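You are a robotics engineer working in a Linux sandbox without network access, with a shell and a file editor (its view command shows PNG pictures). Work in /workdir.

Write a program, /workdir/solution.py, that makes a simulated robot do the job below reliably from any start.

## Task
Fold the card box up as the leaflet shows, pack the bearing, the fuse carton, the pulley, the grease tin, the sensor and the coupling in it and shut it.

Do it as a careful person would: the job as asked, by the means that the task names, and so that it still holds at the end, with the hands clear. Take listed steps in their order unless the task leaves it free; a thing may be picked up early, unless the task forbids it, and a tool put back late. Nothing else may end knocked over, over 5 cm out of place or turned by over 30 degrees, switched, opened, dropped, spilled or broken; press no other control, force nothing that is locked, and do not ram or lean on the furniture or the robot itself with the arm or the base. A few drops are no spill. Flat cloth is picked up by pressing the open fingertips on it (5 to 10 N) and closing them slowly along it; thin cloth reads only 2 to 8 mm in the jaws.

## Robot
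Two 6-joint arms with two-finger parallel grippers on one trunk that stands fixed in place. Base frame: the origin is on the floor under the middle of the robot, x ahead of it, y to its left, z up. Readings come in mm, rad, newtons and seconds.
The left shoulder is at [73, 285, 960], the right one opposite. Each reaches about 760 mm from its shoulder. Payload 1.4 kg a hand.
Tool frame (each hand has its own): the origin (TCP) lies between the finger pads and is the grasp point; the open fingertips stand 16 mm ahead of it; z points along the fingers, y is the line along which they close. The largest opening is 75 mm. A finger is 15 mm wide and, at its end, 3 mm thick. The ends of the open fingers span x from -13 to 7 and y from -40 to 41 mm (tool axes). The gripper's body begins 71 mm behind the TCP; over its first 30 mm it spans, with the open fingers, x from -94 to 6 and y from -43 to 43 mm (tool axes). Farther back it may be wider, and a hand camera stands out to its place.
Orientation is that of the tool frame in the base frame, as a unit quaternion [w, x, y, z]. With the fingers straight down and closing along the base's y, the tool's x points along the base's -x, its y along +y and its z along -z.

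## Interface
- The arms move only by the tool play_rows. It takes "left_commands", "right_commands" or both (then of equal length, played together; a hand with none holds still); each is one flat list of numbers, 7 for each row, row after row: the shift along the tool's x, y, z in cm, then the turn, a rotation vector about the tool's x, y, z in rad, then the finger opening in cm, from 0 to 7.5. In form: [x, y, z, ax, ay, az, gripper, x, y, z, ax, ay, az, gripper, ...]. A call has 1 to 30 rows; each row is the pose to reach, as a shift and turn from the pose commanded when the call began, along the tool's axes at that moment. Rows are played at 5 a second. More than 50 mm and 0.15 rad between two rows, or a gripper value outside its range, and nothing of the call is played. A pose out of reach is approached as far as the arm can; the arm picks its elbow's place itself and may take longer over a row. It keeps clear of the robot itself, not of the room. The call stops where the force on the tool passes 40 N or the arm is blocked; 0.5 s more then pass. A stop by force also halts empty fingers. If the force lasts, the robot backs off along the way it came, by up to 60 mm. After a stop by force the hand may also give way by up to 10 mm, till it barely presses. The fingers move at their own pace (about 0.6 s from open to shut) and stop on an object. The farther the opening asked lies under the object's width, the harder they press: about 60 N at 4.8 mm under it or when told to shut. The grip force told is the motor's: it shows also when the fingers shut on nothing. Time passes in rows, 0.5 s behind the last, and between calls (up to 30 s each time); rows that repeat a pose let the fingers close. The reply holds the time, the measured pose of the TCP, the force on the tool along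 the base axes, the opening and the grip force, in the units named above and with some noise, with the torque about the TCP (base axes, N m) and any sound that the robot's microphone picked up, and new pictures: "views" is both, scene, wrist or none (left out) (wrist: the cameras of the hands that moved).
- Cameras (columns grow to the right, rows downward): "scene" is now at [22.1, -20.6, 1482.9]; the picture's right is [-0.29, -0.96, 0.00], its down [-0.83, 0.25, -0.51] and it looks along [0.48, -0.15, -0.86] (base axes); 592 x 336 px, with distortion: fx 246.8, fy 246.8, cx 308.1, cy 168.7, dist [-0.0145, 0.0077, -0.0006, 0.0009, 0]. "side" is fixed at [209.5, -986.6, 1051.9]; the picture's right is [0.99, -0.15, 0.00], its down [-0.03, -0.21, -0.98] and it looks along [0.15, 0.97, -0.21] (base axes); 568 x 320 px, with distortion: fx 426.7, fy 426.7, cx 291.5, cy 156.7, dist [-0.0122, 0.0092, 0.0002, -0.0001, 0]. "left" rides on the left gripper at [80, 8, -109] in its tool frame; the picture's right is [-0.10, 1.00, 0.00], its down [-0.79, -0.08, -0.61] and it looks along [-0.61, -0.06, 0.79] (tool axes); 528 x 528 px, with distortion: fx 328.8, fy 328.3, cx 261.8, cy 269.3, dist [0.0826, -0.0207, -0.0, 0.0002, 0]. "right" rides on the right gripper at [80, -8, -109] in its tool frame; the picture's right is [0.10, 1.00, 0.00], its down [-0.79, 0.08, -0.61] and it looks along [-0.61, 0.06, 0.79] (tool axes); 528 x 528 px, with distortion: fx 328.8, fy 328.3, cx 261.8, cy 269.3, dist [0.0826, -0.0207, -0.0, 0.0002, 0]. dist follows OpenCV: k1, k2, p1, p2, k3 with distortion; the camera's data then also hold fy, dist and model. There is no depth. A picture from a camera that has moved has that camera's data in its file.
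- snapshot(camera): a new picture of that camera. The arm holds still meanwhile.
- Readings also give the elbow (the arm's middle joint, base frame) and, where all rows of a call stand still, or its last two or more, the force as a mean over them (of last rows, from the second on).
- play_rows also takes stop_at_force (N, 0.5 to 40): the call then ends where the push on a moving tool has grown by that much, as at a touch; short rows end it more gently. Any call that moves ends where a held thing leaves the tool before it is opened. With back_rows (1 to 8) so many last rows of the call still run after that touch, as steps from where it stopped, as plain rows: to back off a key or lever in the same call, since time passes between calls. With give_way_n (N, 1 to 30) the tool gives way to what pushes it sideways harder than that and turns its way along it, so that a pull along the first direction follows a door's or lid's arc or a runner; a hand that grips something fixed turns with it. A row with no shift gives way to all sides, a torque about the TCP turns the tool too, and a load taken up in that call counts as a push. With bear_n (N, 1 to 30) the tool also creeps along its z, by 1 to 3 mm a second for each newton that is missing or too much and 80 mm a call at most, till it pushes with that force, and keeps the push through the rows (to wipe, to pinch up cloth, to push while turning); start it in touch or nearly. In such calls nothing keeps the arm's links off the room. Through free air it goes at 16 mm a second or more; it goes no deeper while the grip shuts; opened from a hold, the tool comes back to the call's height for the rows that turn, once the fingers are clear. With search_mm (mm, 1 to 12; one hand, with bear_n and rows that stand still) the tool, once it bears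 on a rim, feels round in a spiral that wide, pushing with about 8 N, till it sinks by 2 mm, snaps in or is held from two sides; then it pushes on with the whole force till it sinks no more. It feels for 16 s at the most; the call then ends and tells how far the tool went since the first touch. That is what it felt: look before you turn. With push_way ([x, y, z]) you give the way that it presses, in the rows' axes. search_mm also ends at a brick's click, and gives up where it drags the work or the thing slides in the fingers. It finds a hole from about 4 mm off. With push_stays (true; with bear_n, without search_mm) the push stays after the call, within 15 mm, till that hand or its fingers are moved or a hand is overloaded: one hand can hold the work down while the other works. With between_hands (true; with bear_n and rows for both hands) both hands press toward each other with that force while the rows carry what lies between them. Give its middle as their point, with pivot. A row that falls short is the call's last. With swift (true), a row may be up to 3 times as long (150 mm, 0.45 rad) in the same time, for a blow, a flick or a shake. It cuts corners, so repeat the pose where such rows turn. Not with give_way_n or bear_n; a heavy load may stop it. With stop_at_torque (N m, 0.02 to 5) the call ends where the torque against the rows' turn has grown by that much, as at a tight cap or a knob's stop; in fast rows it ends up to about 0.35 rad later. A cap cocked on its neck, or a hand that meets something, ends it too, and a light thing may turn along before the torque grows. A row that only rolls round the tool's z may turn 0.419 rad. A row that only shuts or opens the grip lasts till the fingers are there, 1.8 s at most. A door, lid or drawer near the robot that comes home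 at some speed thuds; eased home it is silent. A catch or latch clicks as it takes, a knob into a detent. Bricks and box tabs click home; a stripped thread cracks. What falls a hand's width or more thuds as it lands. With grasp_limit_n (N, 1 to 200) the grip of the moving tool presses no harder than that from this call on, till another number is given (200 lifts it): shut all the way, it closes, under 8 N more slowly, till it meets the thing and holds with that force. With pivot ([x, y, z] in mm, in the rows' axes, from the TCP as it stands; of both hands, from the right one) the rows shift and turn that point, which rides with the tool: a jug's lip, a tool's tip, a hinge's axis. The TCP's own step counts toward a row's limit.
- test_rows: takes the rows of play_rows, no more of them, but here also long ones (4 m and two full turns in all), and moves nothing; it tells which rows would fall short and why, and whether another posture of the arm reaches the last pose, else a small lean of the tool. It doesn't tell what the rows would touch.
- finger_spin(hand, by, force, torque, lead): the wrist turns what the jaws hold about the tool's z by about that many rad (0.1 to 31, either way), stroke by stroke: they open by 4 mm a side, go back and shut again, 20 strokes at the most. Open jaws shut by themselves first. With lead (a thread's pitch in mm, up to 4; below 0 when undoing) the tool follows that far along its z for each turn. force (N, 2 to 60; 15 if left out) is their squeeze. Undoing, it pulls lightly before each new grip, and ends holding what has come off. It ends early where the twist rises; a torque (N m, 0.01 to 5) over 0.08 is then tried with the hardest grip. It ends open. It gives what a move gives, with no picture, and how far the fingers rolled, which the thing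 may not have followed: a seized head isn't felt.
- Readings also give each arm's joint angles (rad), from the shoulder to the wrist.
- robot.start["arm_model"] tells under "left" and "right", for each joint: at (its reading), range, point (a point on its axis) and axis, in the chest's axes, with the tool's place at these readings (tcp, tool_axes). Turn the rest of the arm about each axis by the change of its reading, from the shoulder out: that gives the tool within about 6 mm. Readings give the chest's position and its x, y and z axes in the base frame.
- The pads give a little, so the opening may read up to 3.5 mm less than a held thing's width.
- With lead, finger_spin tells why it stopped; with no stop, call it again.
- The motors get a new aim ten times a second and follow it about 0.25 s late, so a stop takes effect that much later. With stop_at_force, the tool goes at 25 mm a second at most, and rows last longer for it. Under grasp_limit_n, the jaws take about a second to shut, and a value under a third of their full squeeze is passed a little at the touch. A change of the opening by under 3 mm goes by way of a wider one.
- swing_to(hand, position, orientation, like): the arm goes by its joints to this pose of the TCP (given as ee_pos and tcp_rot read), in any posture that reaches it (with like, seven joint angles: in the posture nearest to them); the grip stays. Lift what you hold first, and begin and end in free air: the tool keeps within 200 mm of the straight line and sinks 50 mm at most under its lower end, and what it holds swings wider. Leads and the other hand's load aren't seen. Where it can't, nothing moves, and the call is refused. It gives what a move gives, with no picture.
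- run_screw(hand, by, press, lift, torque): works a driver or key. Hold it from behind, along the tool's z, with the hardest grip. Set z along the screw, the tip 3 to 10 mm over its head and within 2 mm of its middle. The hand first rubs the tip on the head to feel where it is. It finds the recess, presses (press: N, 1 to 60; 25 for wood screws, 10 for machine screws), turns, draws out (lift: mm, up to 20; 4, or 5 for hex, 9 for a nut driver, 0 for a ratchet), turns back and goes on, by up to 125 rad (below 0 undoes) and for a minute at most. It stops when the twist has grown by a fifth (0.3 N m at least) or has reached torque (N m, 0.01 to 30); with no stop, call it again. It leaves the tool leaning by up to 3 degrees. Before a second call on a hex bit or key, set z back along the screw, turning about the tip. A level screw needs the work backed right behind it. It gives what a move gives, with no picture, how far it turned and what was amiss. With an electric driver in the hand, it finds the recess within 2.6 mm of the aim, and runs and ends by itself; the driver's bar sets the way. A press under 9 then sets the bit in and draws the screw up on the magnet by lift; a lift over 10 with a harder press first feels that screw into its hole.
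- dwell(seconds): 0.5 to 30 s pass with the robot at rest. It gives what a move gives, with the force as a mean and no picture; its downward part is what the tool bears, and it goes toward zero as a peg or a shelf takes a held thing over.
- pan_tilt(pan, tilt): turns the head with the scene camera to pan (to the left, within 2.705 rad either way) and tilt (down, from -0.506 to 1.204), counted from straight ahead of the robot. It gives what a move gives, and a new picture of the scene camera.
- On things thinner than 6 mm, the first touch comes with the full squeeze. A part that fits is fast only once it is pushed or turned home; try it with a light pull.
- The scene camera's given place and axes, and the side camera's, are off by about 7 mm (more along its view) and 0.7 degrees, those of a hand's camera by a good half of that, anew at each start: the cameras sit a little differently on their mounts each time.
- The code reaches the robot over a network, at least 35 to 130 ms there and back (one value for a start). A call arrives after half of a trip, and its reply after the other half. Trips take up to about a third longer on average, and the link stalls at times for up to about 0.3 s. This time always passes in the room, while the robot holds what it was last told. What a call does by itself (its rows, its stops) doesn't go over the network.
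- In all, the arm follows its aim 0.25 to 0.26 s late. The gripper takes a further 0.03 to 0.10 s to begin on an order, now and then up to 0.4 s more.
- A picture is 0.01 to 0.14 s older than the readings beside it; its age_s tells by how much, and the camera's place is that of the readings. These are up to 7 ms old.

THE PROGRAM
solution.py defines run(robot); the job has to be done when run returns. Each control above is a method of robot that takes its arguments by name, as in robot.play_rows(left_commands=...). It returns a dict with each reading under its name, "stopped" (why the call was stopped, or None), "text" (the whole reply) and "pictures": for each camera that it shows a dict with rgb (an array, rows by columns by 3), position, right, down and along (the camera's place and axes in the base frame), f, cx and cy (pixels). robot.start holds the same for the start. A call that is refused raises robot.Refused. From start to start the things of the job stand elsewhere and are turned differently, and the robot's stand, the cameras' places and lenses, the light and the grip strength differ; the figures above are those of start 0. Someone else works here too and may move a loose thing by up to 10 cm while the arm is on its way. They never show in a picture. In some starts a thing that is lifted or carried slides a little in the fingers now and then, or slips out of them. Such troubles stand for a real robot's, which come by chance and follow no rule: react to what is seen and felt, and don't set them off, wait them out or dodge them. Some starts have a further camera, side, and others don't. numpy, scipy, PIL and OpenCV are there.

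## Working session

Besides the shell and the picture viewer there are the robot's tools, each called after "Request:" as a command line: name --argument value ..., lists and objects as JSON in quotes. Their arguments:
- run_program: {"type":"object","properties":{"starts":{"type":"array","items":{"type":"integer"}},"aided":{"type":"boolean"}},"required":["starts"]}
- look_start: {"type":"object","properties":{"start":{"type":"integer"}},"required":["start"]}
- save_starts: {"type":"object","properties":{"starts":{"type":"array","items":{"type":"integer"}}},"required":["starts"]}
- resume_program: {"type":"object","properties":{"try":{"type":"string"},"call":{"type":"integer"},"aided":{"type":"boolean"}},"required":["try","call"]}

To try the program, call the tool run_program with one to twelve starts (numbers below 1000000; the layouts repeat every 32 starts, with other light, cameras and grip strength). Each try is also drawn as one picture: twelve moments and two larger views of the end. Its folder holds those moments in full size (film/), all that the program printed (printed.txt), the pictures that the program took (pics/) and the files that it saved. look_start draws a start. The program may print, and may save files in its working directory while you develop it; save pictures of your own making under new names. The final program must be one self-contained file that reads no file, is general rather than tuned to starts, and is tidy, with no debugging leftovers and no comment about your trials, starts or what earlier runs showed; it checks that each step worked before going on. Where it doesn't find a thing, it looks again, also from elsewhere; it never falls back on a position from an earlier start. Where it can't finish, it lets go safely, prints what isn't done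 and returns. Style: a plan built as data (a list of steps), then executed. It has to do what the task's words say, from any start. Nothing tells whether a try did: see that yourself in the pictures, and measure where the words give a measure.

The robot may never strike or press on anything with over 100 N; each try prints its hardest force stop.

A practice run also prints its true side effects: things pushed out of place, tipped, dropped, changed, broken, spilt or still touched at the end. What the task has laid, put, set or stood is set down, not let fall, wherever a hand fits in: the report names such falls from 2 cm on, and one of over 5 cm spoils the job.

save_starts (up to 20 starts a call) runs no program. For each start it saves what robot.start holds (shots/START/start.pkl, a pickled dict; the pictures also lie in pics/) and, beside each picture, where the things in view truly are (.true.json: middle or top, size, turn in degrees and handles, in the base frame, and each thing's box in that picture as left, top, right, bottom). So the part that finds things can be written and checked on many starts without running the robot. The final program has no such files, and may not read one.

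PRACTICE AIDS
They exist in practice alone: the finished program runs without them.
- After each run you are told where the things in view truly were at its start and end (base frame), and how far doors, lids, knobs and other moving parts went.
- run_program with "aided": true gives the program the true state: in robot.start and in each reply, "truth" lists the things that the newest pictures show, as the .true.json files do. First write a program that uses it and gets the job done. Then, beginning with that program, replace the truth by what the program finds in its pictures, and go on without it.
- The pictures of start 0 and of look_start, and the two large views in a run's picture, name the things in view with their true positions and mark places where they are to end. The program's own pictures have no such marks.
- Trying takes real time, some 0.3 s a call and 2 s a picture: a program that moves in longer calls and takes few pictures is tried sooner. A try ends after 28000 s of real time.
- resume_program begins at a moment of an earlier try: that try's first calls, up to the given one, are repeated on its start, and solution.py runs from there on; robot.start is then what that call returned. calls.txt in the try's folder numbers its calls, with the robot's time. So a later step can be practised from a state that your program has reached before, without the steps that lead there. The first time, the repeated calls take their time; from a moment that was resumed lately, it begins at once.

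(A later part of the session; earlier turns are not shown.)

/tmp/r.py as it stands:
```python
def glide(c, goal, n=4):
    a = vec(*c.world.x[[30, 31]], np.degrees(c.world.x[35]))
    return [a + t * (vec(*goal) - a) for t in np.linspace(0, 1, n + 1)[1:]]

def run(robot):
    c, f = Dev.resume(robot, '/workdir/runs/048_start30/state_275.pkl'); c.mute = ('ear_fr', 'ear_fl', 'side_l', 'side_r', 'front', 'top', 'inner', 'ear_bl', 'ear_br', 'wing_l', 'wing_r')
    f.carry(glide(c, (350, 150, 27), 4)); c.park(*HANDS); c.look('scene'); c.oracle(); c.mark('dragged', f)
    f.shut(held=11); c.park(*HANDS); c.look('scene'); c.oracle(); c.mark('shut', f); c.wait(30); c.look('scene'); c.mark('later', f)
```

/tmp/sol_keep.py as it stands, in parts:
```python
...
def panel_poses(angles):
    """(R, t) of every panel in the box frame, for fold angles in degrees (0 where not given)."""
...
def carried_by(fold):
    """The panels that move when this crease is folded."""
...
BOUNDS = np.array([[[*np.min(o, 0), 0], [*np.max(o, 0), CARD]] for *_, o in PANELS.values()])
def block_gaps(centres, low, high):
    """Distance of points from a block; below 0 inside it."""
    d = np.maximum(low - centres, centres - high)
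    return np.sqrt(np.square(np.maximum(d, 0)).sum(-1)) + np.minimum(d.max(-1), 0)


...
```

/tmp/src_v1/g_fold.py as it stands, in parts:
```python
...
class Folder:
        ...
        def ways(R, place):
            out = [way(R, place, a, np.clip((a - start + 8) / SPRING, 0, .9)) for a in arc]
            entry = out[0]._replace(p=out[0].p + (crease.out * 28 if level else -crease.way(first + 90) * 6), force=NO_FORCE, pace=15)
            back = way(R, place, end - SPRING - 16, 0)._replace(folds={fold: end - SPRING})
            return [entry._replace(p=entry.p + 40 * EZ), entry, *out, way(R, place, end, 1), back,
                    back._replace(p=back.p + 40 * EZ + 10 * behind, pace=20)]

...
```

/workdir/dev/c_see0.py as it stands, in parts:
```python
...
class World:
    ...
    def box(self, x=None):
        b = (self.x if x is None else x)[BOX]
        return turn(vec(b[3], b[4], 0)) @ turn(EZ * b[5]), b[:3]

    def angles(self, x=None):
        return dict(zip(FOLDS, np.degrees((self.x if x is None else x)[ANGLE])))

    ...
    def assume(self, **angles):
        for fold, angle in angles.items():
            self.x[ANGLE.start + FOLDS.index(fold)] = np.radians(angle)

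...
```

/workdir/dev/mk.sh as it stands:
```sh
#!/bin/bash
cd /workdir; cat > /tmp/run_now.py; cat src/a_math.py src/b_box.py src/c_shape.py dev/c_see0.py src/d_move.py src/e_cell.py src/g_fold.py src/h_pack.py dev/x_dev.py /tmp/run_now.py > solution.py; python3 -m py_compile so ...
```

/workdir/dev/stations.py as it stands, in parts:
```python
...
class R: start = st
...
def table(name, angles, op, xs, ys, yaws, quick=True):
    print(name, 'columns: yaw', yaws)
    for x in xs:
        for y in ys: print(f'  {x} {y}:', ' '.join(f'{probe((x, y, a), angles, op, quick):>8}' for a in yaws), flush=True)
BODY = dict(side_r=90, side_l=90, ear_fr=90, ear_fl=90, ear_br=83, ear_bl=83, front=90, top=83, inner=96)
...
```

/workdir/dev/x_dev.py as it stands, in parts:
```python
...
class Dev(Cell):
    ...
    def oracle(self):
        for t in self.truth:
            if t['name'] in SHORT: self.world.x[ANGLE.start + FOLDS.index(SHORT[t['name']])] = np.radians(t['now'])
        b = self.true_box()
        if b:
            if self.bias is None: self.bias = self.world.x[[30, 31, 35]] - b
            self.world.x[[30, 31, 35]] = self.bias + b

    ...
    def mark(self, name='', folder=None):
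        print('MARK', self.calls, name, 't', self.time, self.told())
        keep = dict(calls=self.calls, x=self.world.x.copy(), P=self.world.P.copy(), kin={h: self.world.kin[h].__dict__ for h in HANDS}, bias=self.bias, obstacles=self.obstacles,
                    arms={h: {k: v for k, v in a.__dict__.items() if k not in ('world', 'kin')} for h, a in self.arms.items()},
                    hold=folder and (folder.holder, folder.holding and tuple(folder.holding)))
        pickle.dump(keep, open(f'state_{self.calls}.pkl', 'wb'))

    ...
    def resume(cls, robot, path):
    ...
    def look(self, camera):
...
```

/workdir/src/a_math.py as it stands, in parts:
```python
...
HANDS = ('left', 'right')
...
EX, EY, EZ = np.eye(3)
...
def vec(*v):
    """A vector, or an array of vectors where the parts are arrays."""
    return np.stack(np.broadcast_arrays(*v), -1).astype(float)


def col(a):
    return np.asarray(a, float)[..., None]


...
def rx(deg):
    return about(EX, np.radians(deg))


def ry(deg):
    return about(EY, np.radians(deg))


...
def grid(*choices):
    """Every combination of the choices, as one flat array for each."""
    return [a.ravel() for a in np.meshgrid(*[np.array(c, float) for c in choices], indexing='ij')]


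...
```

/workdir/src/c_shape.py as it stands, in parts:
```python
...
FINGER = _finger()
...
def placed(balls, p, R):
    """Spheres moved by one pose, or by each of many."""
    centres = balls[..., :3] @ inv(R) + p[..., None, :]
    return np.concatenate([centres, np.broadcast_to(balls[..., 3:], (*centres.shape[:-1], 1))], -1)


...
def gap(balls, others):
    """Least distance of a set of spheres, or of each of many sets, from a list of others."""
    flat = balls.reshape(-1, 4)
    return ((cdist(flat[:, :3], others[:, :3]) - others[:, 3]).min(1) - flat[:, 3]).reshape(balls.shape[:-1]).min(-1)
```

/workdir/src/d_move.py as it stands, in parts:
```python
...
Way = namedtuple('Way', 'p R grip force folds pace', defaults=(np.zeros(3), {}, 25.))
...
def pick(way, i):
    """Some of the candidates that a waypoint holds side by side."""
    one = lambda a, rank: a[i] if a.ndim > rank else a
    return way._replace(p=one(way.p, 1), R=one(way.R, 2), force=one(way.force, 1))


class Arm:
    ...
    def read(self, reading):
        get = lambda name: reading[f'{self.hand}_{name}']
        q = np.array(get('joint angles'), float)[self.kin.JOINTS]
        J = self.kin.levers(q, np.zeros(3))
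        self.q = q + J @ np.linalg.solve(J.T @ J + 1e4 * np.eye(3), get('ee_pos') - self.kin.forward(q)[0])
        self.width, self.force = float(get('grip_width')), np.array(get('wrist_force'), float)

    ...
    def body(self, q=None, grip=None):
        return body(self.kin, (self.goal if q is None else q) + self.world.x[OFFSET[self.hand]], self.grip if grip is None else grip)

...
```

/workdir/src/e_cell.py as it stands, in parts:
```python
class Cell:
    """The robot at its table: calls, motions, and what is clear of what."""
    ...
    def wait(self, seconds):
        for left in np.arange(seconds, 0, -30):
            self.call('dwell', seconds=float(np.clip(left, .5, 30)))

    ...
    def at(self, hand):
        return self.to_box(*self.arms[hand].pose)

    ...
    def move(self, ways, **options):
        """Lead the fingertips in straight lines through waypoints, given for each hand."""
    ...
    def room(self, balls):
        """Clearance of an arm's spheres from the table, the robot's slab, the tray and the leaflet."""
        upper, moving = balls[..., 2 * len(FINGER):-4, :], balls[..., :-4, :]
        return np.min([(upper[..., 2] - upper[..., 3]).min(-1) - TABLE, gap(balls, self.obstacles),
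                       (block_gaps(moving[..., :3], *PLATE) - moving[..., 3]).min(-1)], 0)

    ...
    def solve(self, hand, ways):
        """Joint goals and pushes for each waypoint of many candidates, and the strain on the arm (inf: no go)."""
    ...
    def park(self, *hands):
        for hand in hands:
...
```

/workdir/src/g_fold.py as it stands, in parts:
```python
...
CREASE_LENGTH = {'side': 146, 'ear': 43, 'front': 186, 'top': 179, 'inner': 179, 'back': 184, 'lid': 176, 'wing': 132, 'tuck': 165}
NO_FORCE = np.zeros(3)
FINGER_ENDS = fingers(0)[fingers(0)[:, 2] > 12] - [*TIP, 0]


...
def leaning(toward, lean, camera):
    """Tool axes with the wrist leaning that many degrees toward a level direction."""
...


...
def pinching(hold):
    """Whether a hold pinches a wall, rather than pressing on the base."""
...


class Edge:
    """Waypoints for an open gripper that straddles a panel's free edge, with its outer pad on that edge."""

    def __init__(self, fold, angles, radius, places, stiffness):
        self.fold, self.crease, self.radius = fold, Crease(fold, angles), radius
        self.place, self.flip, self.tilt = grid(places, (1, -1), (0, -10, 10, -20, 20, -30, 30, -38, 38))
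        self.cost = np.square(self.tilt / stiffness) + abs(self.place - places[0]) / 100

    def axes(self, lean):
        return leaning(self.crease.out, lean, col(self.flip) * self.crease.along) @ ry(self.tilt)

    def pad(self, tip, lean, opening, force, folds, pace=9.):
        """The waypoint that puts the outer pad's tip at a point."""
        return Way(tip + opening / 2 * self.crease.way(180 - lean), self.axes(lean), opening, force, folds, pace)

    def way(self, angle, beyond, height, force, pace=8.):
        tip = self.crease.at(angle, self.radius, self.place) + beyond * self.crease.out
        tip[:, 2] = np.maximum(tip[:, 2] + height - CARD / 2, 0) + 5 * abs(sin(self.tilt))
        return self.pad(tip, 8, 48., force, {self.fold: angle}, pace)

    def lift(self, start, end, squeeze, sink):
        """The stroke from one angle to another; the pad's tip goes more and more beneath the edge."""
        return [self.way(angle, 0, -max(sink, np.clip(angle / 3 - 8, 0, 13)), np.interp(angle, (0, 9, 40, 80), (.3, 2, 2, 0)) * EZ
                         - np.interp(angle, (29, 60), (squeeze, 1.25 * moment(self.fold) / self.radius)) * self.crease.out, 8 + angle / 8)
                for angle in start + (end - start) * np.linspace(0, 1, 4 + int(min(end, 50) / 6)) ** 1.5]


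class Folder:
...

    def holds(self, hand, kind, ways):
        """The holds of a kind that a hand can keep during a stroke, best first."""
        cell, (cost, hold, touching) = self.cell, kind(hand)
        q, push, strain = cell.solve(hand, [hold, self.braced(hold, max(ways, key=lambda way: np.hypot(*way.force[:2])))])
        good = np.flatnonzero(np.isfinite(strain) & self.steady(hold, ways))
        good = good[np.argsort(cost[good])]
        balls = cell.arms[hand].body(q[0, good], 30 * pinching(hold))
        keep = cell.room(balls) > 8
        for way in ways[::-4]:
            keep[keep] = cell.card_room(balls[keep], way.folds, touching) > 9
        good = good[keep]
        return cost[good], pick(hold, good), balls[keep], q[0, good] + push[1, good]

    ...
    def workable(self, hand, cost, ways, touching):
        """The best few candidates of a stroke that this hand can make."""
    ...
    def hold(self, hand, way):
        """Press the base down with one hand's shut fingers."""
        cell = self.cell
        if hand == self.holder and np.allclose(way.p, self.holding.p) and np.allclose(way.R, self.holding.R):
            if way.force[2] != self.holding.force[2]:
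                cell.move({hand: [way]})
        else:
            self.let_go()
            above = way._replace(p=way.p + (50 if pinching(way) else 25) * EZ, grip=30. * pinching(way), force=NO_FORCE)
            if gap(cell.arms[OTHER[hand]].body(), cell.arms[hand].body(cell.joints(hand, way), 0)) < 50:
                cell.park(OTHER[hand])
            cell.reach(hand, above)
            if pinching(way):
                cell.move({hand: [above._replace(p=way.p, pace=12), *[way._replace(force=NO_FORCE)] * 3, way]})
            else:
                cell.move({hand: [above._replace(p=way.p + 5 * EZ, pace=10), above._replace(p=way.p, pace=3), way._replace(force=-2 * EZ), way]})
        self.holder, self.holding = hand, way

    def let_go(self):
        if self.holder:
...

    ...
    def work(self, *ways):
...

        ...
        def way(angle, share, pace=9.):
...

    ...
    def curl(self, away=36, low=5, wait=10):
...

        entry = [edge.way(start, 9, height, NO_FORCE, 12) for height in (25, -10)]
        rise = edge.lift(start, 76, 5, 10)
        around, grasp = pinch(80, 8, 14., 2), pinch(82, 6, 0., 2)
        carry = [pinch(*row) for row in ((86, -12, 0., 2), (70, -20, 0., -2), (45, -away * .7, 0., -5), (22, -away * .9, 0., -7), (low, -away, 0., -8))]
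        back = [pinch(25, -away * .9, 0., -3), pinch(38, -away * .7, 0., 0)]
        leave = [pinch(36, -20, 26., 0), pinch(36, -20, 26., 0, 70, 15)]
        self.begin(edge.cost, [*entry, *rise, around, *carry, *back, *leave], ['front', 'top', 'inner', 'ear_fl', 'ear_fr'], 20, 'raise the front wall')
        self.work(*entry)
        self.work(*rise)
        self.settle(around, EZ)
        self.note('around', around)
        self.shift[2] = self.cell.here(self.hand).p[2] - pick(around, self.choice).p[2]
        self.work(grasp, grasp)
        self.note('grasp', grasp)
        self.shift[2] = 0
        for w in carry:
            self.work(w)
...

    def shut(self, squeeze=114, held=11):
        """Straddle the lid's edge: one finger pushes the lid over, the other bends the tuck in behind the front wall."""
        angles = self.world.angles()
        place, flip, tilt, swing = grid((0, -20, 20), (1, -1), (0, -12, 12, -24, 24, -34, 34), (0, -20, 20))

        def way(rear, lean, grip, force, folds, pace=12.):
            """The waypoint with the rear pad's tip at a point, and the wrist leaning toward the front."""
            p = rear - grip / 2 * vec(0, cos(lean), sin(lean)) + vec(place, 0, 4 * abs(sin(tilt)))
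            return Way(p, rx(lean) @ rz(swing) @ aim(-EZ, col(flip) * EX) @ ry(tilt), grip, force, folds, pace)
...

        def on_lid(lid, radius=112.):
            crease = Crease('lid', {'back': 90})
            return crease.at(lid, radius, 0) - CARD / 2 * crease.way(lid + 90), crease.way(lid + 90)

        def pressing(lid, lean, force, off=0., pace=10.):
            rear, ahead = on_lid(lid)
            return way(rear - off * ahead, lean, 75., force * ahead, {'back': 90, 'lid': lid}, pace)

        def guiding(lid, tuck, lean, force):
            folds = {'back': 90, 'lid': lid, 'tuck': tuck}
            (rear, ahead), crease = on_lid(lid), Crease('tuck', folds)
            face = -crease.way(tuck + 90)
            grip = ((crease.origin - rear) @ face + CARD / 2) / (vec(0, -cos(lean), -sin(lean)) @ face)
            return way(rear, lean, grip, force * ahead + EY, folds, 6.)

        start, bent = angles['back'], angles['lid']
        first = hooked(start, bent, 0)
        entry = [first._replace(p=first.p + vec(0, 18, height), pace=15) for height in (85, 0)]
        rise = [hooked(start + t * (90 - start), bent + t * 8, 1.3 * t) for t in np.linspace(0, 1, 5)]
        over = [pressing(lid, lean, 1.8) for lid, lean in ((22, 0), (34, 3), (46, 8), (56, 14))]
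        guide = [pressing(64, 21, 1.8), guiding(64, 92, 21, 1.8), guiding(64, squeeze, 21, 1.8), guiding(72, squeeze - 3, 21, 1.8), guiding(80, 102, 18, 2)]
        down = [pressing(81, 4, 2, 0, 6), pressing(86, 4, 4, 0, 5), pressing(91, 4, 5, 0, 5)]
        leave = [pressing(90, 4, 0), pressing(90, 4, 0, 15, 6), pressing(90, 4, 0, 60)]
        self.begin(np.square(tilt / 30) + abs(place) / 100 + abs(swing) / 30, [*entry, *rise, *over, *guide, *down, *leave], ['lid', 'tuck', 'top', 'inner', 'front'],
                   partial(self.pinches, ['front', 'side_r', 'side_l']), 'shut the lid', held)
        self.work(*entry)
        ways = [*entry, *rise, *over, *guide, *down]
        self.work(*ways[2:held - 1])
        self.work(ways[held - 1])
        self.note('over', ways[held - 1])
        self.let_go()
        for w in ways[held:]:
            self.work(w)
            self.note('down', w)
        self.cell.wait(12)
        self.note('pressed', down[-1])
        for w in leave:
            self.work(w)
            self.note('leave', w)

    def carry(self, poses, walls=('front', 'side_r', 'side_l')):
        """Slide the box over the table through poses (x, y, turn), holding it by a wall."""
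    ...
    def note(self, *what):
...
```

Request:
resume_program --try "048_start30" --call 275 --aided true

```text
start 30: the program ran to its end; ended at 1061 s after 31 calls; force stops 0; side effects: none; picture: runs/054_start30/film.png
truly, at the start (base frame, mm): card box middle [422.0, 59.0, 741.0], turned -92.0 degrees; bearing middle [550.0, -186.0, 752.0], turned 177.0 degrees; card box inside top [424.0, 59.0, 743.0], turned -92.0 degrees; fuse carton middle [461.0, -174.0, 753.0], turned 168.0 degrees; pulley middle [539.0, -265.0, 754.0], turned 172.0 degrees; grease tin middle [450.0, -253.0, 753.0], turned -176.0 degrees; sensor middle [524.0, -344.0, 753.0], turned 175.0 degrees; coupling middle [439.0, -332.0, 755.0], turned 172.0 degrees; card box inner wall middle [265.0, 65.0, 741.0], turned to 0.0 degrees (shut 90.0, open 0.0); card box wall top middle [293.0, 64.0, 741.0], turned to -0.0 degrees (shut 90.0, open 0.0); card box front wall middle [321.0, 63.0, 741.0], turned to -0.0 degrees (shut 90.0, open 0.0); card box right front ear middle [316.0, -53.0, 741.0], turned to -0.0 degrees (shut 90.0, open 0.0); card box right side middle [418.0, -57.0, 741.0], turned to 0.0 degrees (shut 90.0, open 0.0); card box left front ear middle [323.0, 179.0, 741.0], turned to -0.0 degrees (shut 90.0, open 0.0); spares tray middle [495.0, -259.0, 746.0], turned 172.0 degrees; card box left side middle [426.0, 176.0, 741.0], turned to 0.0 degrees (shut 90.0, open 0.0)
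truly, at the end (base frame, mm): card box middle [379.0, 216.0, 741.0], turned 32.0 degrees; bearing middle [550.0, -186.0, 752.0], turned 177.0 degrees; card box inside top [378.0, 218.0, 743.0], turned 32.0 degrees; fuse carton middle [461.0, -174.0, 753.0], turned 168.0 degrees; pulley middle [539.0, -265.0, 754.0], turned 172.0 degrees; grease tin middle [450.0, -253.0, 753.0], turned -176.0 degrees; sensor middle [524.0, -344.0, 753.0], turned 175.0 degrees; coupling middle [439.0, -332.0, 755.0], turned 172.0 degrees; card box lid flap middle [308.0, 333.0, 931.0], turned to 32.1 degrees (shut 90.0, open 0.0); card box lid middle [312.0, 326.0, 843.0], turned to 39.4 degrees (shut 90.0, open 0.0); card box right lid wing middle [395.0, 357.0, 849.0], turned to 91.6 degrees (shut 90.0, open 0.0); card box left lid wing middle [248.0, 267.0, 849.0], turned to 94.5 degrees (shut 90.0, open 0.0); card box back wall middle [329.0, 298.0, 757.0], turned to 39.0 degrees (shut 90.0, open 0.0); card box right back ear middle [394.0, 315.0, 766.0], turned to 84.9 degrees (shut 90.0, open 0.0); card box left back ear middle [285.0, 247.0, 766.0], turned to 84.9 degrees (shut 90.0, open 0.0); card box right side middle [457.0, 265.0, 766.0], turned to 89.1 degrees (shut 90.0, open 0.0)
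truly, parts that move: card box inner wall turns from 90 (shut) to 0 (open) degrees: 0 at the start, 0 to 98.6 on the way, 96.8 at the end; card box wall top turns from 90 (shut) to 0 (open) degrees: -0 at the start, -0 to 82.3 on the way, 82.3 at the end; card box front wall turns from 90 (shut) to 0 (open) degrees: -0 at the start, -0 to -0 on the way, -0 at the end; card box right front ear turns from 90 (shut) to 0 (open) degrees: -0 at the start, -0 to -0 on the way, -0 at the end; card box right side turns from 90 (shut) to 0 (open) degrees: 0 at the start, 0 to 89.2 on the way, 89.1 at the end; card box left front ear turns from 90 (shut) to 0 (open) degrees: -0 at the start, -0 to -0 on the way, -0 at the end; card box left side turns from 90 (shut) to 0 (open) degrees: 0 at the start, 0 to 89.2 on the way, 89.1 at the end; card box lid flap turns from 90 (shut) to 0 (open) degrees: 67.3 at the start, 12.5 to 81.4 on the way, 32.1 at the end
> slide the box: left cost 0.25 p [-23 -62  32] z [ 26   1 -97] x [-97   1 -26] 0.1s
 277 pinched left at [ -0.3 -72.3  31.9] err [-0.3  1.1  0.4] felt [-0.4  0.3  1.9] w 8.6 {back: 38} box [457, 167, 742] 30 0
 278 slid left at [-91.6 -29.1  32. ] err [ 1.3 -1.5 -0.4] felt [-0.2  0.3  0.8] w 8.6 {back: 38} box [358, 160, 742] 29 0
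MARK 281 dragged t 976.6 {back: 38, tuck: 67} box [358, 160, 741] 29 0
> shut the lid: left cost 1.03 p [ 20 195  90] z [ 20  -7 -98] x [-92  33 -21] hold [-92 -45  31] [  1  77 -64] [-1 64 77] -5 0.3s
 288 over left at [ 19.1 -51.1 104.2] err [-0.9  0.8 -2.2] felt [-0.1 -1.   0.6] w 74.9 {lid: 59, tuck: 68} box [364, 169, 742] 27 0
 290 down left at [ 19.6 -60.6  86.8] err [-0.4 -2.1 -1.8] felt [-0.1 -0.7  1. ] w 74.9 {lid: 66, tuck: 68} box [370, 163, 741] 29 0
 291 down left at [ 22.3 -45.   89.3] err [ 2.3  0.9 -4.1] felt [-0.6 -0.1  0.5] w 47.8 {lid: 68, tuck: 81} box [368, 174, 741] 24 0
 292 down left at [ 22.7 -39.7  91.5] err [ 2.7 -0.1 -4.3] felt [-0.5 -0.   0.5] w 34.8 {lid: 70, tuck: 71} box [365, 185, 741] 21 0
 293 down left at [ 20.6 -42.4  80.5] err [ 0.6  3.  -1. ] felt [-0.3 -0.1 -0.2] w 34.8 {lid: 75, tuck: 68} box [364, 185, 741] 20 0
 294 down left at [ 19.7 -45.2  63.8] err [-0.3  4.9 -3.3] felt [-0.1 -0.  -0.2] w 34.8 {lid: 82, tuck: 57} box [364, 185, 741] 20 0
 295 down left at [ 19.8 -65.4  64.4] err [-0.2  5.9 -3.5] felt [-0.2 -0.7 -0.2] w 74.9 {lid: 83, tuck: 56} box [370, 180, 741] 21 0
 296 down left at [ 19.8 -66.3  58.9] err [-0.2  6.2  0.7] felt [-0.2 -0.9 -3.5] w 74.9 {lid: 85, tuck: 39} box [370, 180, 741] 21 0
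 297 down left at [ 20.  -65.8  55. ] err [0.  7.1 6.5] felt [ 0.1 -1.  -7.2] w 74.9 {lid: 87, tuck: 21} box [370, 180, 741] 21 0
 298 pressed left at [ 19.6 -66.6  53.8] err [-0.4  6.3  5.3] felt [ 0.1 -0.8 -6.5] w 74.9 {lid: 88, tuck: 12} box [370, 180, 741] 21 0
 299 leave left at [ 19.9 -66.2  56.7] err [-0.1  6.8  6.2] felt [ 0.  -1.1 -2.3] w 74.9 {lid: 87, tuck: 25} box [370, 180, 741] 21 0
 300 leave left at [ 21.4 -68.9  62.5] err [ 1.4  4.  -2.9] felt [-0.4 -0.3  1.4] w 74.9 {lid: 85, tuck: 32} box [373, 179, 741] 21 0
 301 leave left at [ 20.8 -68.2 107.6] err [ 0.8  4.7 -2.8] felt [-0.3 -0.5  1. ] w 74.9 {lid: 69, tuck: 32} box [377, 169, 741] 20 0
MARK 304 shut t 1030.3 {back: 39, lid: 39, tuck: 32} box [379, 216, 741] 32 0
MARK 306 later t 1061.1 {back: 39, lid: 39, tuck: 32} box [379, 216, 741] 32 0
```

```bash
cd /workdir; python3 - <<'EOF'
s = open('src/g_fold.py').read()
s = s.replace('''    def holds(self, hand, kind, ways):''', '''    def cages(self, hand):
        """Ways to fork the front wall with the wrist leaning out, clear of the closing lid."""
        place, flip, tilt = grid((-50, -35, 0, 35, 50), (1, -1), (0, -15, 15, -28, 28, -40, 40))
        cage = Way(vec(place, -71, 35), leaning(-EY, CAGE_LEAN, col(flip) * EX) @ ry(tilt), 22., np.zeros((len(place), 3)))
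        return np.square(tilt / 40) + abs(place) / 150, cage, [*carried_by('front'), 'ear_fl', 'ear_fr', 'lid', 'tuck']

    def holds(self, hand, kind, ways):''')
s = s.replace("NO_FORCE = np.zeros(3)\n", "NO_FORCE = np.zeros(3)\nCAGE_LEAN = 32\n")
s = s.replace("above = way._replace(p=way.p + (50 if pinching(way) else 25) * EZ, grip=30. * pinching(way), force=NO_FORCE)",
  "above = way._replace(p=way.p + (-55 * way.R[:, 2] if pinching(way) else 25 * EZ), grip=(30. + way.grip / 2) * pinching(way), force=NO_FORCE)")
s = s.replace("partial(self.pinches, ['front', 'side_r', 'side_l']), 'shut the lid', held)", "self.cages, 'shut the lid', 16)")
s = s.replace("def shut(self, squeeze=114, held=11):", "def shut(self, squeeze=112):")
a = s.index("        self.work(*entry)\n        ways = [*entry, *rise, *over, *guide, *down]")
b = s.index("        self.cell.wait(12)\n        self.note('pressed'")
s = s[:a] + '''        cage = self.holding
        upright = Way(vec(cage.p[0], -73, 31), rx(-CAGE_LEAN) @ cage.R, 14.)
        self.holding = upright._replace(grip=0., force=-3 * EZ)
        self.cell.move({self.holder: [upright, self.holding]})
        self.work(*entry, *rise, over[0])
        self.note('over', over[0])
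        self.cell.move({self.holder: [upright, cage]})
        self.holding = cage
        for w in [*over[1:], *guide]:
            self.work(w)
            self.note('guide', w)
            print('      holder', self.cell.at(self.holder)[0] - cage.p)
        self.let_go()
        for w in down:
            self.work(w)
            self.note('down', w)
''' + s[b:]
s = s.replace("return way(rear, lean, grip, force * ahead + EY, folds, 6.)", "return way(rear, lean, grip, force * ahead + (tuck - angles['tuck']) / 12 * EY, folds, 6.)")
open('src/g_fold.py', 'w').write(s)
EOF
dev/mk.sh < /tmp/r.py; cat > /tmp/s.py <<'EOF'
exec(open('/workdir/dev/stations.py').read())
up = dict(BODY, back=37, wing_r=93, wing_l=93, tuck=67)
yaws = (-90, -60, -45, -30, -15, 0, 15, 30, 45, 135, 150, 165, 180, 200, 220)
table(f'shut', up, lambda f: f.shut(), (340, 400, 460), (100, 160), yaws, False)
EOF
time python3 /tmp/s.py
```

```text
shut columns: yaw (-90, -60, -45, -30, -15, 0, 15, 30, 45, 135, 150, 165, 180, 200, 220)
  340 100:        -        -        -        -        -        -        -        -        -        -        -        -        -        -        -
  340 160:        -        -        -        -        -        -        -        -        -        -        -        -        -        -        -
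  400 100:        -        -        -        -        -        -        -        -        -        -        -        -        -        -        -
  400 160:        -        -        -        -        -        -        -        -        -        -        -        -        -        -        -
  460 100:        -        -        -        -        -        -        -        -        -        -        -        -        -        -        -
  460 160:        -        -        -        -        -        -        -        -        -        -        -        -        -        -        -/workdir/solution.py:926: RuntimeWarning: invalid value encountered in divide
  centres = [(weight * hold.p[..., :2] - way.force[2] * way.p[:2] + way.force[:2] * way.p[2]) / (weight - way.force[2]) for way in ways]
/workdir/solution.py:926: RuntimeWarning: divide by zero encountered in divide
  centres = [(weight * hold.p[..., :2] - way.force[2] * way.p[:2] + way.force[:2] * way.p[2]) / (weight - way.force[2]) for way in ways]

real	0m27.173s
user	0m26.869s
sys	0m0.292s
```

```bash
cd /workdir; sed -i 's/22., np.zeros((len(place), 3)))/22., -2 * EZ + 0 * col(place))/' src/g_fold.py; dev/mk.sh < /tmp/r.py; cat > /tmp/s.py <<'EOF'
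exec(open('/workdir/dev/stations.py').read())
up = dict(BODY, back=37, wing_r=93, wing_l=93, tuck=67)
class P(Folder):
    def begin(self, cost, ways, touching, kind, what, held):
        c = self.cell; arms = c.arms; Rb, tb = c.world.box()
        opts = self.workable('left', cost, ways, touching); print(len(opts), 'workers')
        pc, hold, tch = kind('right'); q, push, strain = c.solve('right', [hold]); print(np.isfinite(strain).sum(), 'reach')
        these = [pick(w, opts[0][2]) for w in ways[:held]]
        for j in np.flatnonzero(np.isfinite(strain)):
            b = arms['right'].body(q[0, j], 30)
            bb = placed(b[:-4], -tb @ Rb, Rb.T); worst = (99,)
            for k, w in enumerate(these):
                for bounds, (name, (R, t)) in zip(BOUNDS, panel_poses({**c.world.angles(), **w.folds}).items()):
                    g = block_gaps((bb[..., :3] - t) @ R, *bounds) - bb[..., 3]
                    if name in tch: g[:2 * len(FINGER)] = 99
                    worst = min(worst, (round(g.min()), name, k, int(g.argmin()) - 2 * len(FINGER)))
            gs = [min((round(gap(b, arms['left'].body(a, w.grip))), k) for k, (a, w) in enumerate(zip(o[3], these))) for o in opts]
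            print(hold.p[j, 0], hold.R[j, :, 2], hold.R[j, :, 0], 'room', round(c.room(b)), worst, max(gs))
        raise Trouble
c = Cell(R); c.world.x[[30, 31, 35]] = 420, 120, np.radians(-10); c.world.assume(**up)
try: P(c).shut()
except Trouble: pass
EOF
time python3 /tmp/s.py
```

```text
20 workers
36 reach
-50.0 [ 0.3  0.5 -0.8] [ 1.  -0.1  0.2] room 46 (-3, 'wing_l', 14, -19) (-5, 11)
-50.0 [ 0.5  0.5 -0.7] [ 0.9 -0.2  0.4] room 12 (-3, 'wing_l', 14, -20) (15, 14)
-50.0 [ 0.6  0.4 -0.6] [ 0.8 -0.3  0.5] room -14 (-5, 'side_l', 0, -19) (39, 11)
-50.0 [ 0.   0.5 -0.8] [-1.  0.  0.] room 71 (14, 'tuck', 10, 3) (-36, 15)
-50.0 [ 0.3  0.5 -0.8] [-1.   0.1 -0.2] room 43 (13, 'tuck', 10, 15) (-25, 15)
-50.0 [-0.3  0.5 -0.8] [-1.  -0.1  0.2] room 65 (-10, 'tuck', 10, 3) (-38, 11)
-50.0 [ 0.5  0.5 -0.7] [-0.9  0.2 -0.4] room 26 (8, 'tuck', 10, 15) (-8, 11)
-50.0 [-0.5  0.5 -0.7] [-0.9 -0.2  0.4] room 43 (-12, 'tuck', 10, 11) (-37, 11)
-50.0 [ 0.6  0.4 -0.6] [-0.8  0.3 -0.5] room 23 (3, 'wing_l', 11, -52) (1, 15)
-35.0 [ 0.3  0.5 -0.8] [ 1.  -0.1  0.2] room 61 (-1, 'wing_l', 11, -13) (-13, 11)
-35.0 [ 0.5  0.5 -0.7] [ 0.9 -0.2  0.4] room 24 (-5, 'wing_l', 15, -13) (4, 11)
-35.0 [ 0.6  0.4 -0.6] [ 0.8 -0.3  0.5] room -9 (-6, 'wing_l', 14, -14) (26, 11)
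-35.0 [ 0.   0.5 -0.8] [-1.  0.  0.] room 86 (14, 'tuck', 10, 3) (-34, 11)
-35.0 [ 0.3  0.5 -0.8] [-1.   0.1 -0.2] room 58 (13, 'tuck', 10, 15) (-29, 14)
-35.0 [-0.3  0.5 -0.8] [-1.  -0.1  0.2] room 65 (-10, 'tuck', 10, 3) (-39, 11)
-35.0 [ 0.5  0.5 -0.7] [-0.9  0.2 -0.4] room 40 (7, 'tuck', 10, 15) (-16, 14)
-35.0 [-0.5  0.5 -0.7] [-0.9 -0.2  0.4] room 43 (-12, 'tuck', 10, 11) (-29, 11)
-35.0 [ 0.6  0.4 -0.6] [-0.8  0.3 -0.5] room 36 (0, 'tuck', 10, 15) (-11, 15)
0.0 [ 0.5  0.5 -0.7] [ 0.9 -0.2  0.4] room 43 (-12, 'tuck', 10, 8) (-11, 11)
0.0 [ 0.6  0.4 -0.6] [ 0.8 -0.3  0.5] room 12 (-13, 'tuck', 10, 12) (3, 13)
0.0 [ 0.   0.5 -0.8] [-1.  0.  0.] room 86 (14, 'tuck', 10, 11) (-32, 11)
0.0 [ 0.3  0.5 -0.8] [-1.   0.1 -0.2] room 85 (13, 'tuck', 10, 15) (-31, 15)
0.0 [-0.3  0.5 -0.8] [-1.  -0.1  0.2] room 65 (-4, 'tuck', 10, 7) (-25, 11)
0.0 [ 0.5  0.5 -0.7] [-0.9  0.2 -0.4] room 75 (7, 'tuck', 10, 15) (-24, 14)
0.0 [ 0.6  0.4 -0.6] [-0.8  0.3 -0.5] room 52 (-3, 'tuck', 10, 15) (-20, 14)
35.0 [ 0.6  0.4 -0.6] [ 0.8 -0.3  0.5] room 21 (-16, 'tuck', 11, 8) (-26, 11)
35.0 [ 0.   0.5 -0.8] [-1.  0.  0.] room 86 (5, 'wing_r', 11, -47) (-26, 11)
35.0 [ 0.3  0.5 -0.8] [-1.   0.1 -0.2] room 85 (13, 'tuck', 10, 15) (-31, 11)
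35.0 [-0.3  0.5 -0.8] [-1.  -0.1  0.2] room 65 (-1, 'wing_r', 11, -48) (-16, 11)
35.0 [ 0.5  0.5 -0.7] [-0.9  0.2 -0.4] room 77 (7, 'tuck', 10, 15) (-38, 15)
35.0 [ 0.6  0.4 -0.6] [-0.8  0.3 -0.5] room 52 (-3, 'tuck', 10, 15) (-30, 15)
50.0 [ 0.   0.5 -0.8] [-1.  0.  0.] room 86 (3, 'wing_r', 11, -53) (-21, 11)
50.0 [ 0.3  0.5 -0.8] [-1.   0.1 -0.2] room 85 (8, 'wing_r', 11, -53) (-29, 11)
50.0 [-0.3  0.5 -0.8] [-1.  -0.1  0.2] room 65 (-3, 'wing_r', 14, -54) (-16, 11)
50.0 [ 0.5  0.5 -0.7] [-0.9  0.2 -0.4] room 77 (5, 'tuck', 11, 25) (-29, 15)
50.0 [ 0.6  0.4 -0.6] [-0.8  0.3 -0.5] room 52 (-3, 'tuck', 10, 15) (-35, 11)
real	0m5.783s
user	0m5.903s
sys	0m0.060s
```

```bash
cd /workdir; python3 - <<'EOF'
s = open('src/g_fold.py').read()
s = s.replace("'ear_fl', 'ear_fr', 'lid', 'tuck']", "'ear_fl', 'ear_fr', *carried_by('lid')]")
s = s.replace("CAGE_LEAN = 32", "CAGE_LEAN = 38")
s = s.replace("cage = Way(vec(place, -71, 35), leaning(-EY, CAGE_LEAN, col(flip) * EX) @ ry(tilt), 22.,", "cage = Way(vec(place, -70.5, 35), leaning(-EY, CAGE_LEAN, col(flip) * EX) @ ry(tilt), 24.,")
s = s.replace("grid((-50, -35, 0, 35, 50), (1, -1), (0, -15, 15, -28, 28, -40, 40))", "grid((-40, -20, 0, 20, 40), (1, -1), (0, -12, 12, -22, 22, -30, 30, -38, 38))")
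s = s.replace("def on_lid(lid, radius=112.):", "def on_lid(lid, radius):")
s = s.replace("rear, ahead = on_lid(lid)\n", "rear, ahead = on_lid(lid, np.interp(lid, (20, 56, 80, 86), (112, 102, 102, 112)))\n")
s = s.replace("(rear, ahead), crease = on_lid(lid), Crease", "(rear, ahead), crease = on_lid(lid, 102), Crease")
s = s.replace("((22, 0), (34, 3), (46, 8), (56, 14))", "((22, 0), (34, 0), (46, 3), (56, 7))")
s = s.replace("[pressing(64, 21, 1.8), guiding(64, 92, 21, 1.8), guiding(64, squeeze, 21, 1.8), guiding(72, squeeze - 3, 21, 1.8), guiding(80, 102, 18, 2)]",
 "[pressing(64, 10, 1.8), guiding(64, 92, 10, 1.8), guiding(64, squeeze, 10, 1.8), guiding(72, squeeze, 14, 1.8), guiding(78, squeeze - 4, 16, 2)]")
s = s.replace("down = [pressing(81, 4, 2, 0, 6)", "down = [pressing(80, 4, 2, 0, 6)")
open('src/g_fold.py', 'w').write(s)
EOF
dev/mk.sh < /tmp/r.py; cat > /tmp/s.py <<'EOF'
exec(open('/workdir/dev/stations.py').read())
up = dict(BODY, back=37, wing_r=93, wing_l=93, tuck=67)
yaws = (-60, -45, -30, -15, 0, 15, 30, 45, 135, 150, 165, 180)
table(f'shut', up, lambda f: f.shut(), (340, 400, 460), (100, 160), yaws, False)
EOF
time python3 /tmp/s.py
```

```text
shut columns: yaw (-60, -45, -30, -15, 0, 15, 30, 45, 135, 150, 165, 180)
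  340 100:        -     L1.3     L1.3     L1.3        -        -     L0.2        -        -        -        -        -
  340 160:        -     L1.3     L1.3     L1.3        -        -     L0.2        -        -        -        -        -
  400 100:     L0.8     L0.8     L0.8     L0.8     L0.2        -        -        -        -        -        -        -
  400 160:     L0.8     L0.8     L0.8     L0.8        -     L0.2     L0.2     L0.2        -        -        -        -
  460 100:        -     L1.5     L0.8     L0.8        -        -        -        -        -        -        -        -
  460 160:        -     L1.5     L0.8     L0.8        -        -        -        -        -        -        -        -
real	0m24.084s
user	0m23.836s
sys	0m0.356s
```

```bash
cd /workdir; cat > /tmp/r.py <<'EOF'
def glide(c, goal, n=4):
    a = vec(*c.world.x[[30, 31]], np.degrees(c.world.x[35]))
    return [a + t * (vec(*goal) - a) for t in np.linspace(0, 1, n + 1)[1:]]

def run(robot):
    c, f = Dev.resume(robot, '/workdir/runs/048_start30/state_275.pkl'); c.mute = ('ear_fr', 'ear_fl', 'side_l', 'side_r', 'front', 'top', 'inner', 'ear_bl', 'ear_br', 'wing_l', 'wing_r')
    f.carry(glide(c, (415, 130, -25), 4)); c.park(*HANDS); c.look('scene'); c.oracle(); c.mark('dragged', f)
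    f.shut(); c.park(*HANDS); c.look('scene'); c.oracle(); c.mark('shut', f); c.wait(60); c.look('scene'); c.mark('later', f)
EOF
dev/mk.sh < /tmp/r.py && timeout 500 python3 -u dev/fake.py 30 2>&1 | cut -c1-250| grep -v '^ '
```

```text
> slide the box: left cost 0.25 p [-28 -72  32] z [ 26  -5 -97] x [-94  22 -26] 0.1s
MARK 281 dragged t 13.8 {}
> shut the lid: left cost 0.84 p [-20 194  91] z [ 41   0 -91] x [-91   0 -41] hold [ 20 -70  35] [-37  57 -73] [-93 -23  30] -2 1.1s
Traceback (most recent call last):
<run_path>.Trouble: the right hand cannot reach
```

Request:
resume_program --try "048_start30" --call 275 --aided true

```text
start 30: the program crashed; ended at 987 s after 9 calls; force stops 0; side effects: spares front is still touched; spares roll is still touched; spares inner is still touched; picture: runs/055_start30/film.png
truly, at the start (base frame, mm): card box middle [422.0, 59.0, 741.0], turned -92.0 degrees; bearing middle [550.0, -186.0, 752.0], turned 177.0 degrees; card box inside top [424.0, 59.0, 743.0], turned -92.0 degrees; fuse carton middle [461.0, -174.0, 753.0], turned 168.0 degrees; pulley middle [539.0, -265.0, 754.0], turned 172.0 degrees; grease tin middle [450.0, -253.0, 753.0], turned -176.0 degrees; sensor middle [524.0, -344.0, 753.0], turned 175.0 degrees; coupling middle [439.0, -332.0, 755.0], turned 172.0 degrees; card box inner wall middle [265.0, 65.0, 741.0], turned to 0.0 degrees (shut 90.0, open 0.0); card box wall top middle [293.0, 64.0, 741.0], turned to -0.0 degrees (shut 90.0, open 0.0); card box front wall middle [321.0, 63.0, 741.0], turned to -0.0 degrees (shut 90.0, open 0.0); card box right front ear middle [316.0, -53.0, 741.0], turned to -0.0 degrees (shut 90.0, open 0.0); card box right side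 middle [418.0, -57.0, 741.0], turned to 0.0 degrees (shut 90.0, open 0.0); card box left front ear middle [323.0, 179.0, 741.0], turned to -0.0 degrees (shut 90.0, open 0.0); spares tray middle [495.0, -259.0, 746.0], turned 172.0 degrees; card box left side middle [426.0, 176.0, 741.0], turned to 0.0 degrees (shut 90.0, open 0.0)
truly, at the end (base frame, mm): card box middle [424.0, 142.0, 741.0], turned -24.0 degrees; bearing middle [550.0, -186.0, 752.0], turned 177.0 degrees; card box inside top [425.0, 144.0, 743.0], turned -24.0 degrees; fuse carton middle [461.0, -174.0, 753.0], turned 168.0 degrees; grease tin middle [450.0, -253.0, 753.0], turned -176.0 degrees; sensor middle [524.0, -344.0, 753.0], turned 175.0 degrees; coupling middle [439.0, -332.0, 755.0], turned 172.0 degrees; card box wall top middle [395.0, 75.0, 791.0], turned to 81.6 degrees (shut 90.0, open 0.0); card box front wall middle [393.0, 72.0, 766.0], turned to 89.5 degrees (shut 90.0, open 0.0); card box inner wall middle [396.0, 79.0, 767.0], turned to 97.5 degrees (shut 90.0, open 0.0); card box lid flap middle [514.0, 349.0, 876.0], turned to 67.3 degrees (shut 90.0, open 0.0); card box right side middle [508.0, 106.0, 766.0], turned to 89.2 degrees (shut 90.0, open 0.0); card box lid middle [493.0, 301.0, 814.0], turned to -0.8 degrees (shut 90.0, open 0.0); card box left lid wing middle [411.0, 327.0, 831.0], turned to 94.7 degrees (shut 90.0, open 0.0); card box left side middle [340.0, 179.0, 766.0], turned to 89.1 degrees (shut 90.0, open 0.0); card box right lid wing middle [569.0, 259.0, 831.0], turned to 91.7 degrees (shut 90.0, open 0.0)
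truly, parts that move: card box inner wall turns from 90 (shut) to 0 (open) degrees: 0 at the start, 0 to 98.6 on the way, 97.5 at the end; card box wall top turns from 90 (shut) to 0 (open) degrees: -0 at the start, -0 to 82.1 on the way, 81.6 at the end; card box front wall turns from 90 (shut) to 0 (open) degrees: -0 at the start, -0 to 89.5 on the way, 89.5 at the end; card box right front ear turns from 90 (shut) to 0 (open) degrees: -0 at the start, -0 to -0 on the way, -0 at the end; card box right side turns from 90 (shut) to 0 (open) degrees: 0 at the start, 0 to 89.2 on the way, 89.2 at the end; card box left front ear turns from 90 (shut) to 0 (open) degrees: -0 at the start, -0 to -0 on the way, -0 at the end; card box left side turns from 90 (shut) to 0 (open) degrees: 0 at the start, 0 to 89.2 on the way, 89.1 at the end; card box lid flap turns from 90 (shut) to 0 (open) degrees: 67.3 at the start, 67.3 to 67.3 on the way, 67.3 at the end
> slide the box: left cost 0.25 p [-28 -72  32] z [ 26  -5 -97] x [-94  22 -26] 0.1s
 277 pinched left at [ -0.4 -73.2  31.8] err [-0.4  0.2  0.3] felt [-0.4  0.4  1.8] w 8.9 {back: 38} box [457, 166, 742] 30 0
 278 slid left at [-102.8  -46.8   32.1] err [-0.7 -0.1 -0.2] felt [0.  0.2 0.6] w 8.6 {back: 38} box [421, 141, 742] -23 0
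MARK 281 dragged t 977.4 {back: 37, tuck: 67} box [423, 140, 741] -24 0
> shut the lid: left cost 0.84 p [-20 196  89] z [ 41   0 -91] x [-91   0 -41] hold [ 20 -70  35] [-37  57 -73] [-93 -23  30] -2 0.7s
Traceback (most recent call last):
  File "solution.py", line 1654, in run
    f.shut(); c.park(*HANDS); c.look('scene'); c.oracle(); c.mark('shut', f); c.wait(60); c.look('scene'); c.mark('later', f)
    ~~~~~~^^
  File "solution.py", line 1384, in shut
    self.cell.move({self.holder: [upright, self.holding]})
    ~~~~~~~~~~~~~~^^^^^^^^^^^^^^^^^^^^^^^^^^^^^^^^^^^^^^^^
  File "solution.py", line 698, in move
    raise Trouble(f'the {hand} hand cannot reach')
<run_path>.Trouble: the right hand cannot reach
```

```bash
cd /workdir; python3 - <<'EOF'
s = open('src/g_fold.py').read()
s = s.replace("""        return np.square(tilt / 40) + abs(place) / 150, cage, [""", """        strain = self.cell.solve(hand, [cage, upright(cage, 0.)])[2]
        return strain + np.square(tilt / 40) + abs(place) / 150, cage, [""")
s = s.replace('''class Edge:''', '''def upright(cage, grip):
    """The pinch on the front wall that a cage becomes when the wrist no longer leans."""
    return Way(cage.p + vec(0, -2.5, -4), rx(-CAGE_LEAN) @ cage.R, grip, cage.force)


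class Edge:''')
s = s.replace('''        upright = Way(vec(cage.p[0], -73, 31), rx(-CAGE_LEAN) @ cage.R, 14.)
        self.holding = upright._replace(grip=0., force=-3 * EZ)
        self.cell.move({self.holder: [upright, self.holding]})''', '''        self.holding = upright(cage, 0.)
        self.cell.move({self.holder: [upright(cage, 16.), self.holding]})''')
s = s.replace("self.cell.move({self.holder: [upright, cage]})", "self.cell.move({self.holder: [upright(cage, 14.), cage]})")
open('src/g_fold.py', 'w').write(s)
EOF
dev/mk.sh < /tmp/r.py; python3 /tmp/s.py; timeout 500 python3 -u dev/fake.py 30 2>&1 | cut -c1-250| grep -v '^ '
```

```text
shut columns: yaw (-60, -45, -30, -15, 0, 15, 30, 45, 135, 150, 165, 180)
  340 100:        -     L1.3     L1.3     L1.3        -        -     L0.2        -        -        -        -        -
  340 160:        -     L1.3     L1.3        -        -        -     L0.2        -        -        -        -        -
  400 100:     L0.8     L0.8     L0.8     L1.0     L0.2        -        -        -        -        -        -        -
  400 160:     L0.8     L0.8     L1.5     L1.0        -     L0.2     L0.2     L0.2        -        -        -        -
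  460 100:        -     L1.5     L1.5     L1.0        -        -        -        -        -        -        -        -
  460 160:        -        -        -     L1.0        -        -        -        -        -        -        -        -
> slide the box: left cost 0.25 p [-28 -72  32] z [ 26  -5 -97] x [-94  22 -26] 0.1s
MARK 281 dragged t 13.8 {}
> shut the lid: left cost 1.03 p [ 20 194  91] z [ 20  -7 -98] x [-92  33 -21] hold [-20 -70  35] [ 37  57 -73] [ 93 -23  30] -2 0.8s
MARK 307 shut t 59.8 {}
MARK 310 later t 59.8 {}
cpu 1.4953248500823975
```

Request:
resume_program --try "048_start30" --call 275 --aided true

```text
start 30: the program ran to its end; ended at 1108 s after 39 calls; force stops 0; side effects: none; picture: runs/056_start30/film.png
truly, at the start (base frame, mm): card box middle [422.0, 59.0, 741.0], turned -92.0 degrees; bearing middle [550.0, -186.0, 752.0], turned 177.0 degrees; card box inside top [424.0, 59.0, 743.0], turned -92.0 degrees; fuse carton middle [461.0, -174.0, 753.0], turned 168.0 degrees; pulley middle [539.0, -265.0, 754.0], turned 172.0 degrees; grease tin middle [450.0, -253.0, 753.0], turned -176.0 degrees; sensor middle [524.0, -344.0, 753.0], turned 175.0 degrees; coupling middle [439.0, -332.0, 755.0], turned 172.0 degrees; card box inner wall middle [265.0, 65.0, 741.0], turned to 0.0 degrees (shut 90.0, open 0.0); card box wall top middle [293.0, 64.0, 741.0], turned to -0.0 degrees (shut 90.0, open 0.0); card box front wall middle [321.0, 63.0, 741.0], turned to -0.0 degrees (shut 90.0, open 0.0); card box right front ear middle [316.0, -53.0, 741.0], turned to -0.0 degrees (shut 90.0, open 0.0); card box right side middle [418.0, -57.0, 741.0], turned to 0.0 degrees (shut 90.0, open 0.0); card box left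 front ear middle [323.0, 179.0, 741.0], turned to -0.0 degrees (shut 90.0, open 0.0); spares tray middle [495.0, -259.0, 746.0], turned 172.0 degrees; card box left side middle [426.0, 176.0, 741.0], turned to 0.0 degrees (shut 90.0, open 0.0)
truly, at the end (base frame, mm): card box middle [533.0, -57.0, 749.0], turned -74.0 degrees; bearing middle [550.0, -187.0, 752.0], turned 177.0 degrees; card box inside top [534.0, -56.0, 750.0], turned -74.0 degrees; fuse carton middle [449.0, -186.0, 753.0], turned 152.0 degrees; pulley middle [540.0, -266.0, 754.0], turned 172.0 degrees; grease tin middle [450.0, -254.0, 753.0], turned -176.0 degrees; sensor middle [525.0, -345.0, 753.0], turned 175.0 degrees; coupling middle [439.0, -333.0, 755.0], turned 172.0 degrees; spares tray middle [495.0, -260.0, 746.0], turned 172.0 degrees; card box leaflet middle [645.0, 556.0, 873.0], turned -70.0 degrees
truly, parts that move: card box inner wall turns from 90 (shut) to 0 (open) degrees: 0 at the start, 0 to 99.5 on the way, 98.5 at the end; card box wall top turns from 90 (shut) to 0 (open) degrees: -0 at the start, -0 to 82.1 on the way, 80.5 at the end; card box front wall turns from 90 (shut) to 0 (open) degrees: -0 at the start, -0 to 90.4 on the way, 89.5 at the end; card box right front ear turns from 90 (shut) to 0 (open) degrees: -0 at the start, -0 to -0 on the way, -0 at the end; card box right side turns from 90 (shut) to 0 (open) degrees: 0 at the start, 0 to 89.2 on the way, 89.1 at the end; card box left front ear turns from 90 (shut) to 0 (open) degrees: -0 at the start, -0 to -0 on the way, -0 at the end; card box left side turns from 90 (shut) to 0 (open) degrees: 0 at the start, 0 to 89.2 on the way, 89.1 at the end; card box lid flap turns from 90 (shut)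 to 0 (open) degrees: 67.3 at the start, 65.9 to 87 on the way, 68.4 at the end
74.9 {lid: 34, tuck: 66} box [413, 125, 748] -25 5
      holder [  1.9 -15.5 -12.9]
   !! 293 ['stopped in row 2 (left hand): the held thing left the tool; the commanded pose is now the measured one']
   stop: [('left', array([-0.5,  1.1,  1.6]), array([ -0.2,  -4.6, -13.2]), 53.3), ('right', array([ 0. , -1.5,  3.1]), array([ 0.1,  2.3, -1.5]), 24.7)]
 294 guide left at [ 34.1  -5.  119.3] err [14.1 35.6 26.3] felt [-0.4 -3.6 -7.7] w 54.0 {lid: 19, tuck: 82} box [418, 118, 748] -26 5
      holder [  8.  -19.9 -11.8]
 295 guide left at [ 36.3   3.  119.6] err [16.3 38.5 25.7] felt [-0.7 -2.5 -7. ] w 46.1 {lid: 16, tuck: 85} box [418, 115, 746] -26 4
      holder [  8.4 -21.3 -11.7]
 296 guide left at [ 35.7  -3.  110.7] err [15.7 37.4 31.3] felt [-0.7 -2.3 -8.9] w 46.1 {lid: 23, tuck: 84} box [418, 114, 744] -26 2
      holder [  7.5 -21.8 -11.8]
 297 guide left at [ 34.2  -5.5 103.6] err [14.2 38.  35.3] felt [ -0.4  -1.9 -11.4] w 45.8 {lid: 28, tuck: 84} box [417, 113, 742] -26 1
      holder [  9.9 -22.6 -11.7]
 299 down left at [ 20.6 -26.9  88.1] err [ 0.6 34.2 20. ] felt [  1.7  -4.7 -10.9] w 74.9 {back: 36, lid: 78, tuck: 78} box [379, 71, 747] -27 3
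   !! 300 ['stopped in row 4 (right hand): the held thing left the tool; the commanded pose is now the measured one']
   stop: [('left', array([ 1.8, -1.3,  1.6]), array([  2.2,  -5.7, -16.6]), 74.6)]
 301 down left at [ 20.7 -40.3  82.8] err [ 0.7 32.2 24.6] felt [  2.   -4.5 -14.8] w 74.9 {back: 36, lid: 78, tuck: 78} box [376, 61, 741] -29 0
 302 down left at [ 20.9 -40.6  82. ] err [ 0.9 32.4 33.5] felt [  3.1  -3.6 -19.8] w 74.9 {back: 36, lid: 78, tuck: 78} box [377, 60, 741] -29 0
 303 pressed left at [ 23.2 -41.5  78.9] err [ 3.2 31.4 30.4] felt [  2.6  -3.7 -18.5] w 74.9 {back: 32, lid: 83, tuck: 78} box [377, 59, 741] -30 0
 304 leave left at [ 23.7 -41.5  80.3] err [ 3.7 31.4 29.9] felt [  2.2  -4.3 -13.2] w 74.9 {back: 32, lid: 83, tuck: 78} box [377, 59, 741] -30 0
 305 leave left at [ 27.  -45.8  82.1] err [ 7.  27.2 16.7] felt [ 0.3 -4.2 -6.7] w 74.9 {back: 33, lid: 83, tuck: 70} box [377, 56, 741] -31 0
 306 leave left at [ 23.1 -64.9 103.2] err [ 3.1  8.  -7.2] felt [-1.1 -1.1  4. ] w 74.9 {lid: 54, tuck: 68} box [377, 56, 742] -31 0
   drift: 307 left [  1.2  -1.7 -14. ]
   drift: 308 left [  1.2  -1.7 -14. ]
   drift: 309 right [-7.3 -5.2 47.1]
   drift: 310 right [-7.1 -5.5 47.2]
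MARK 311 shut t 1046.8 {} box [533, -57, 749] -74 4
MARK 314 later t 1108.0 {} box [533, -57, 749] -74 4
```

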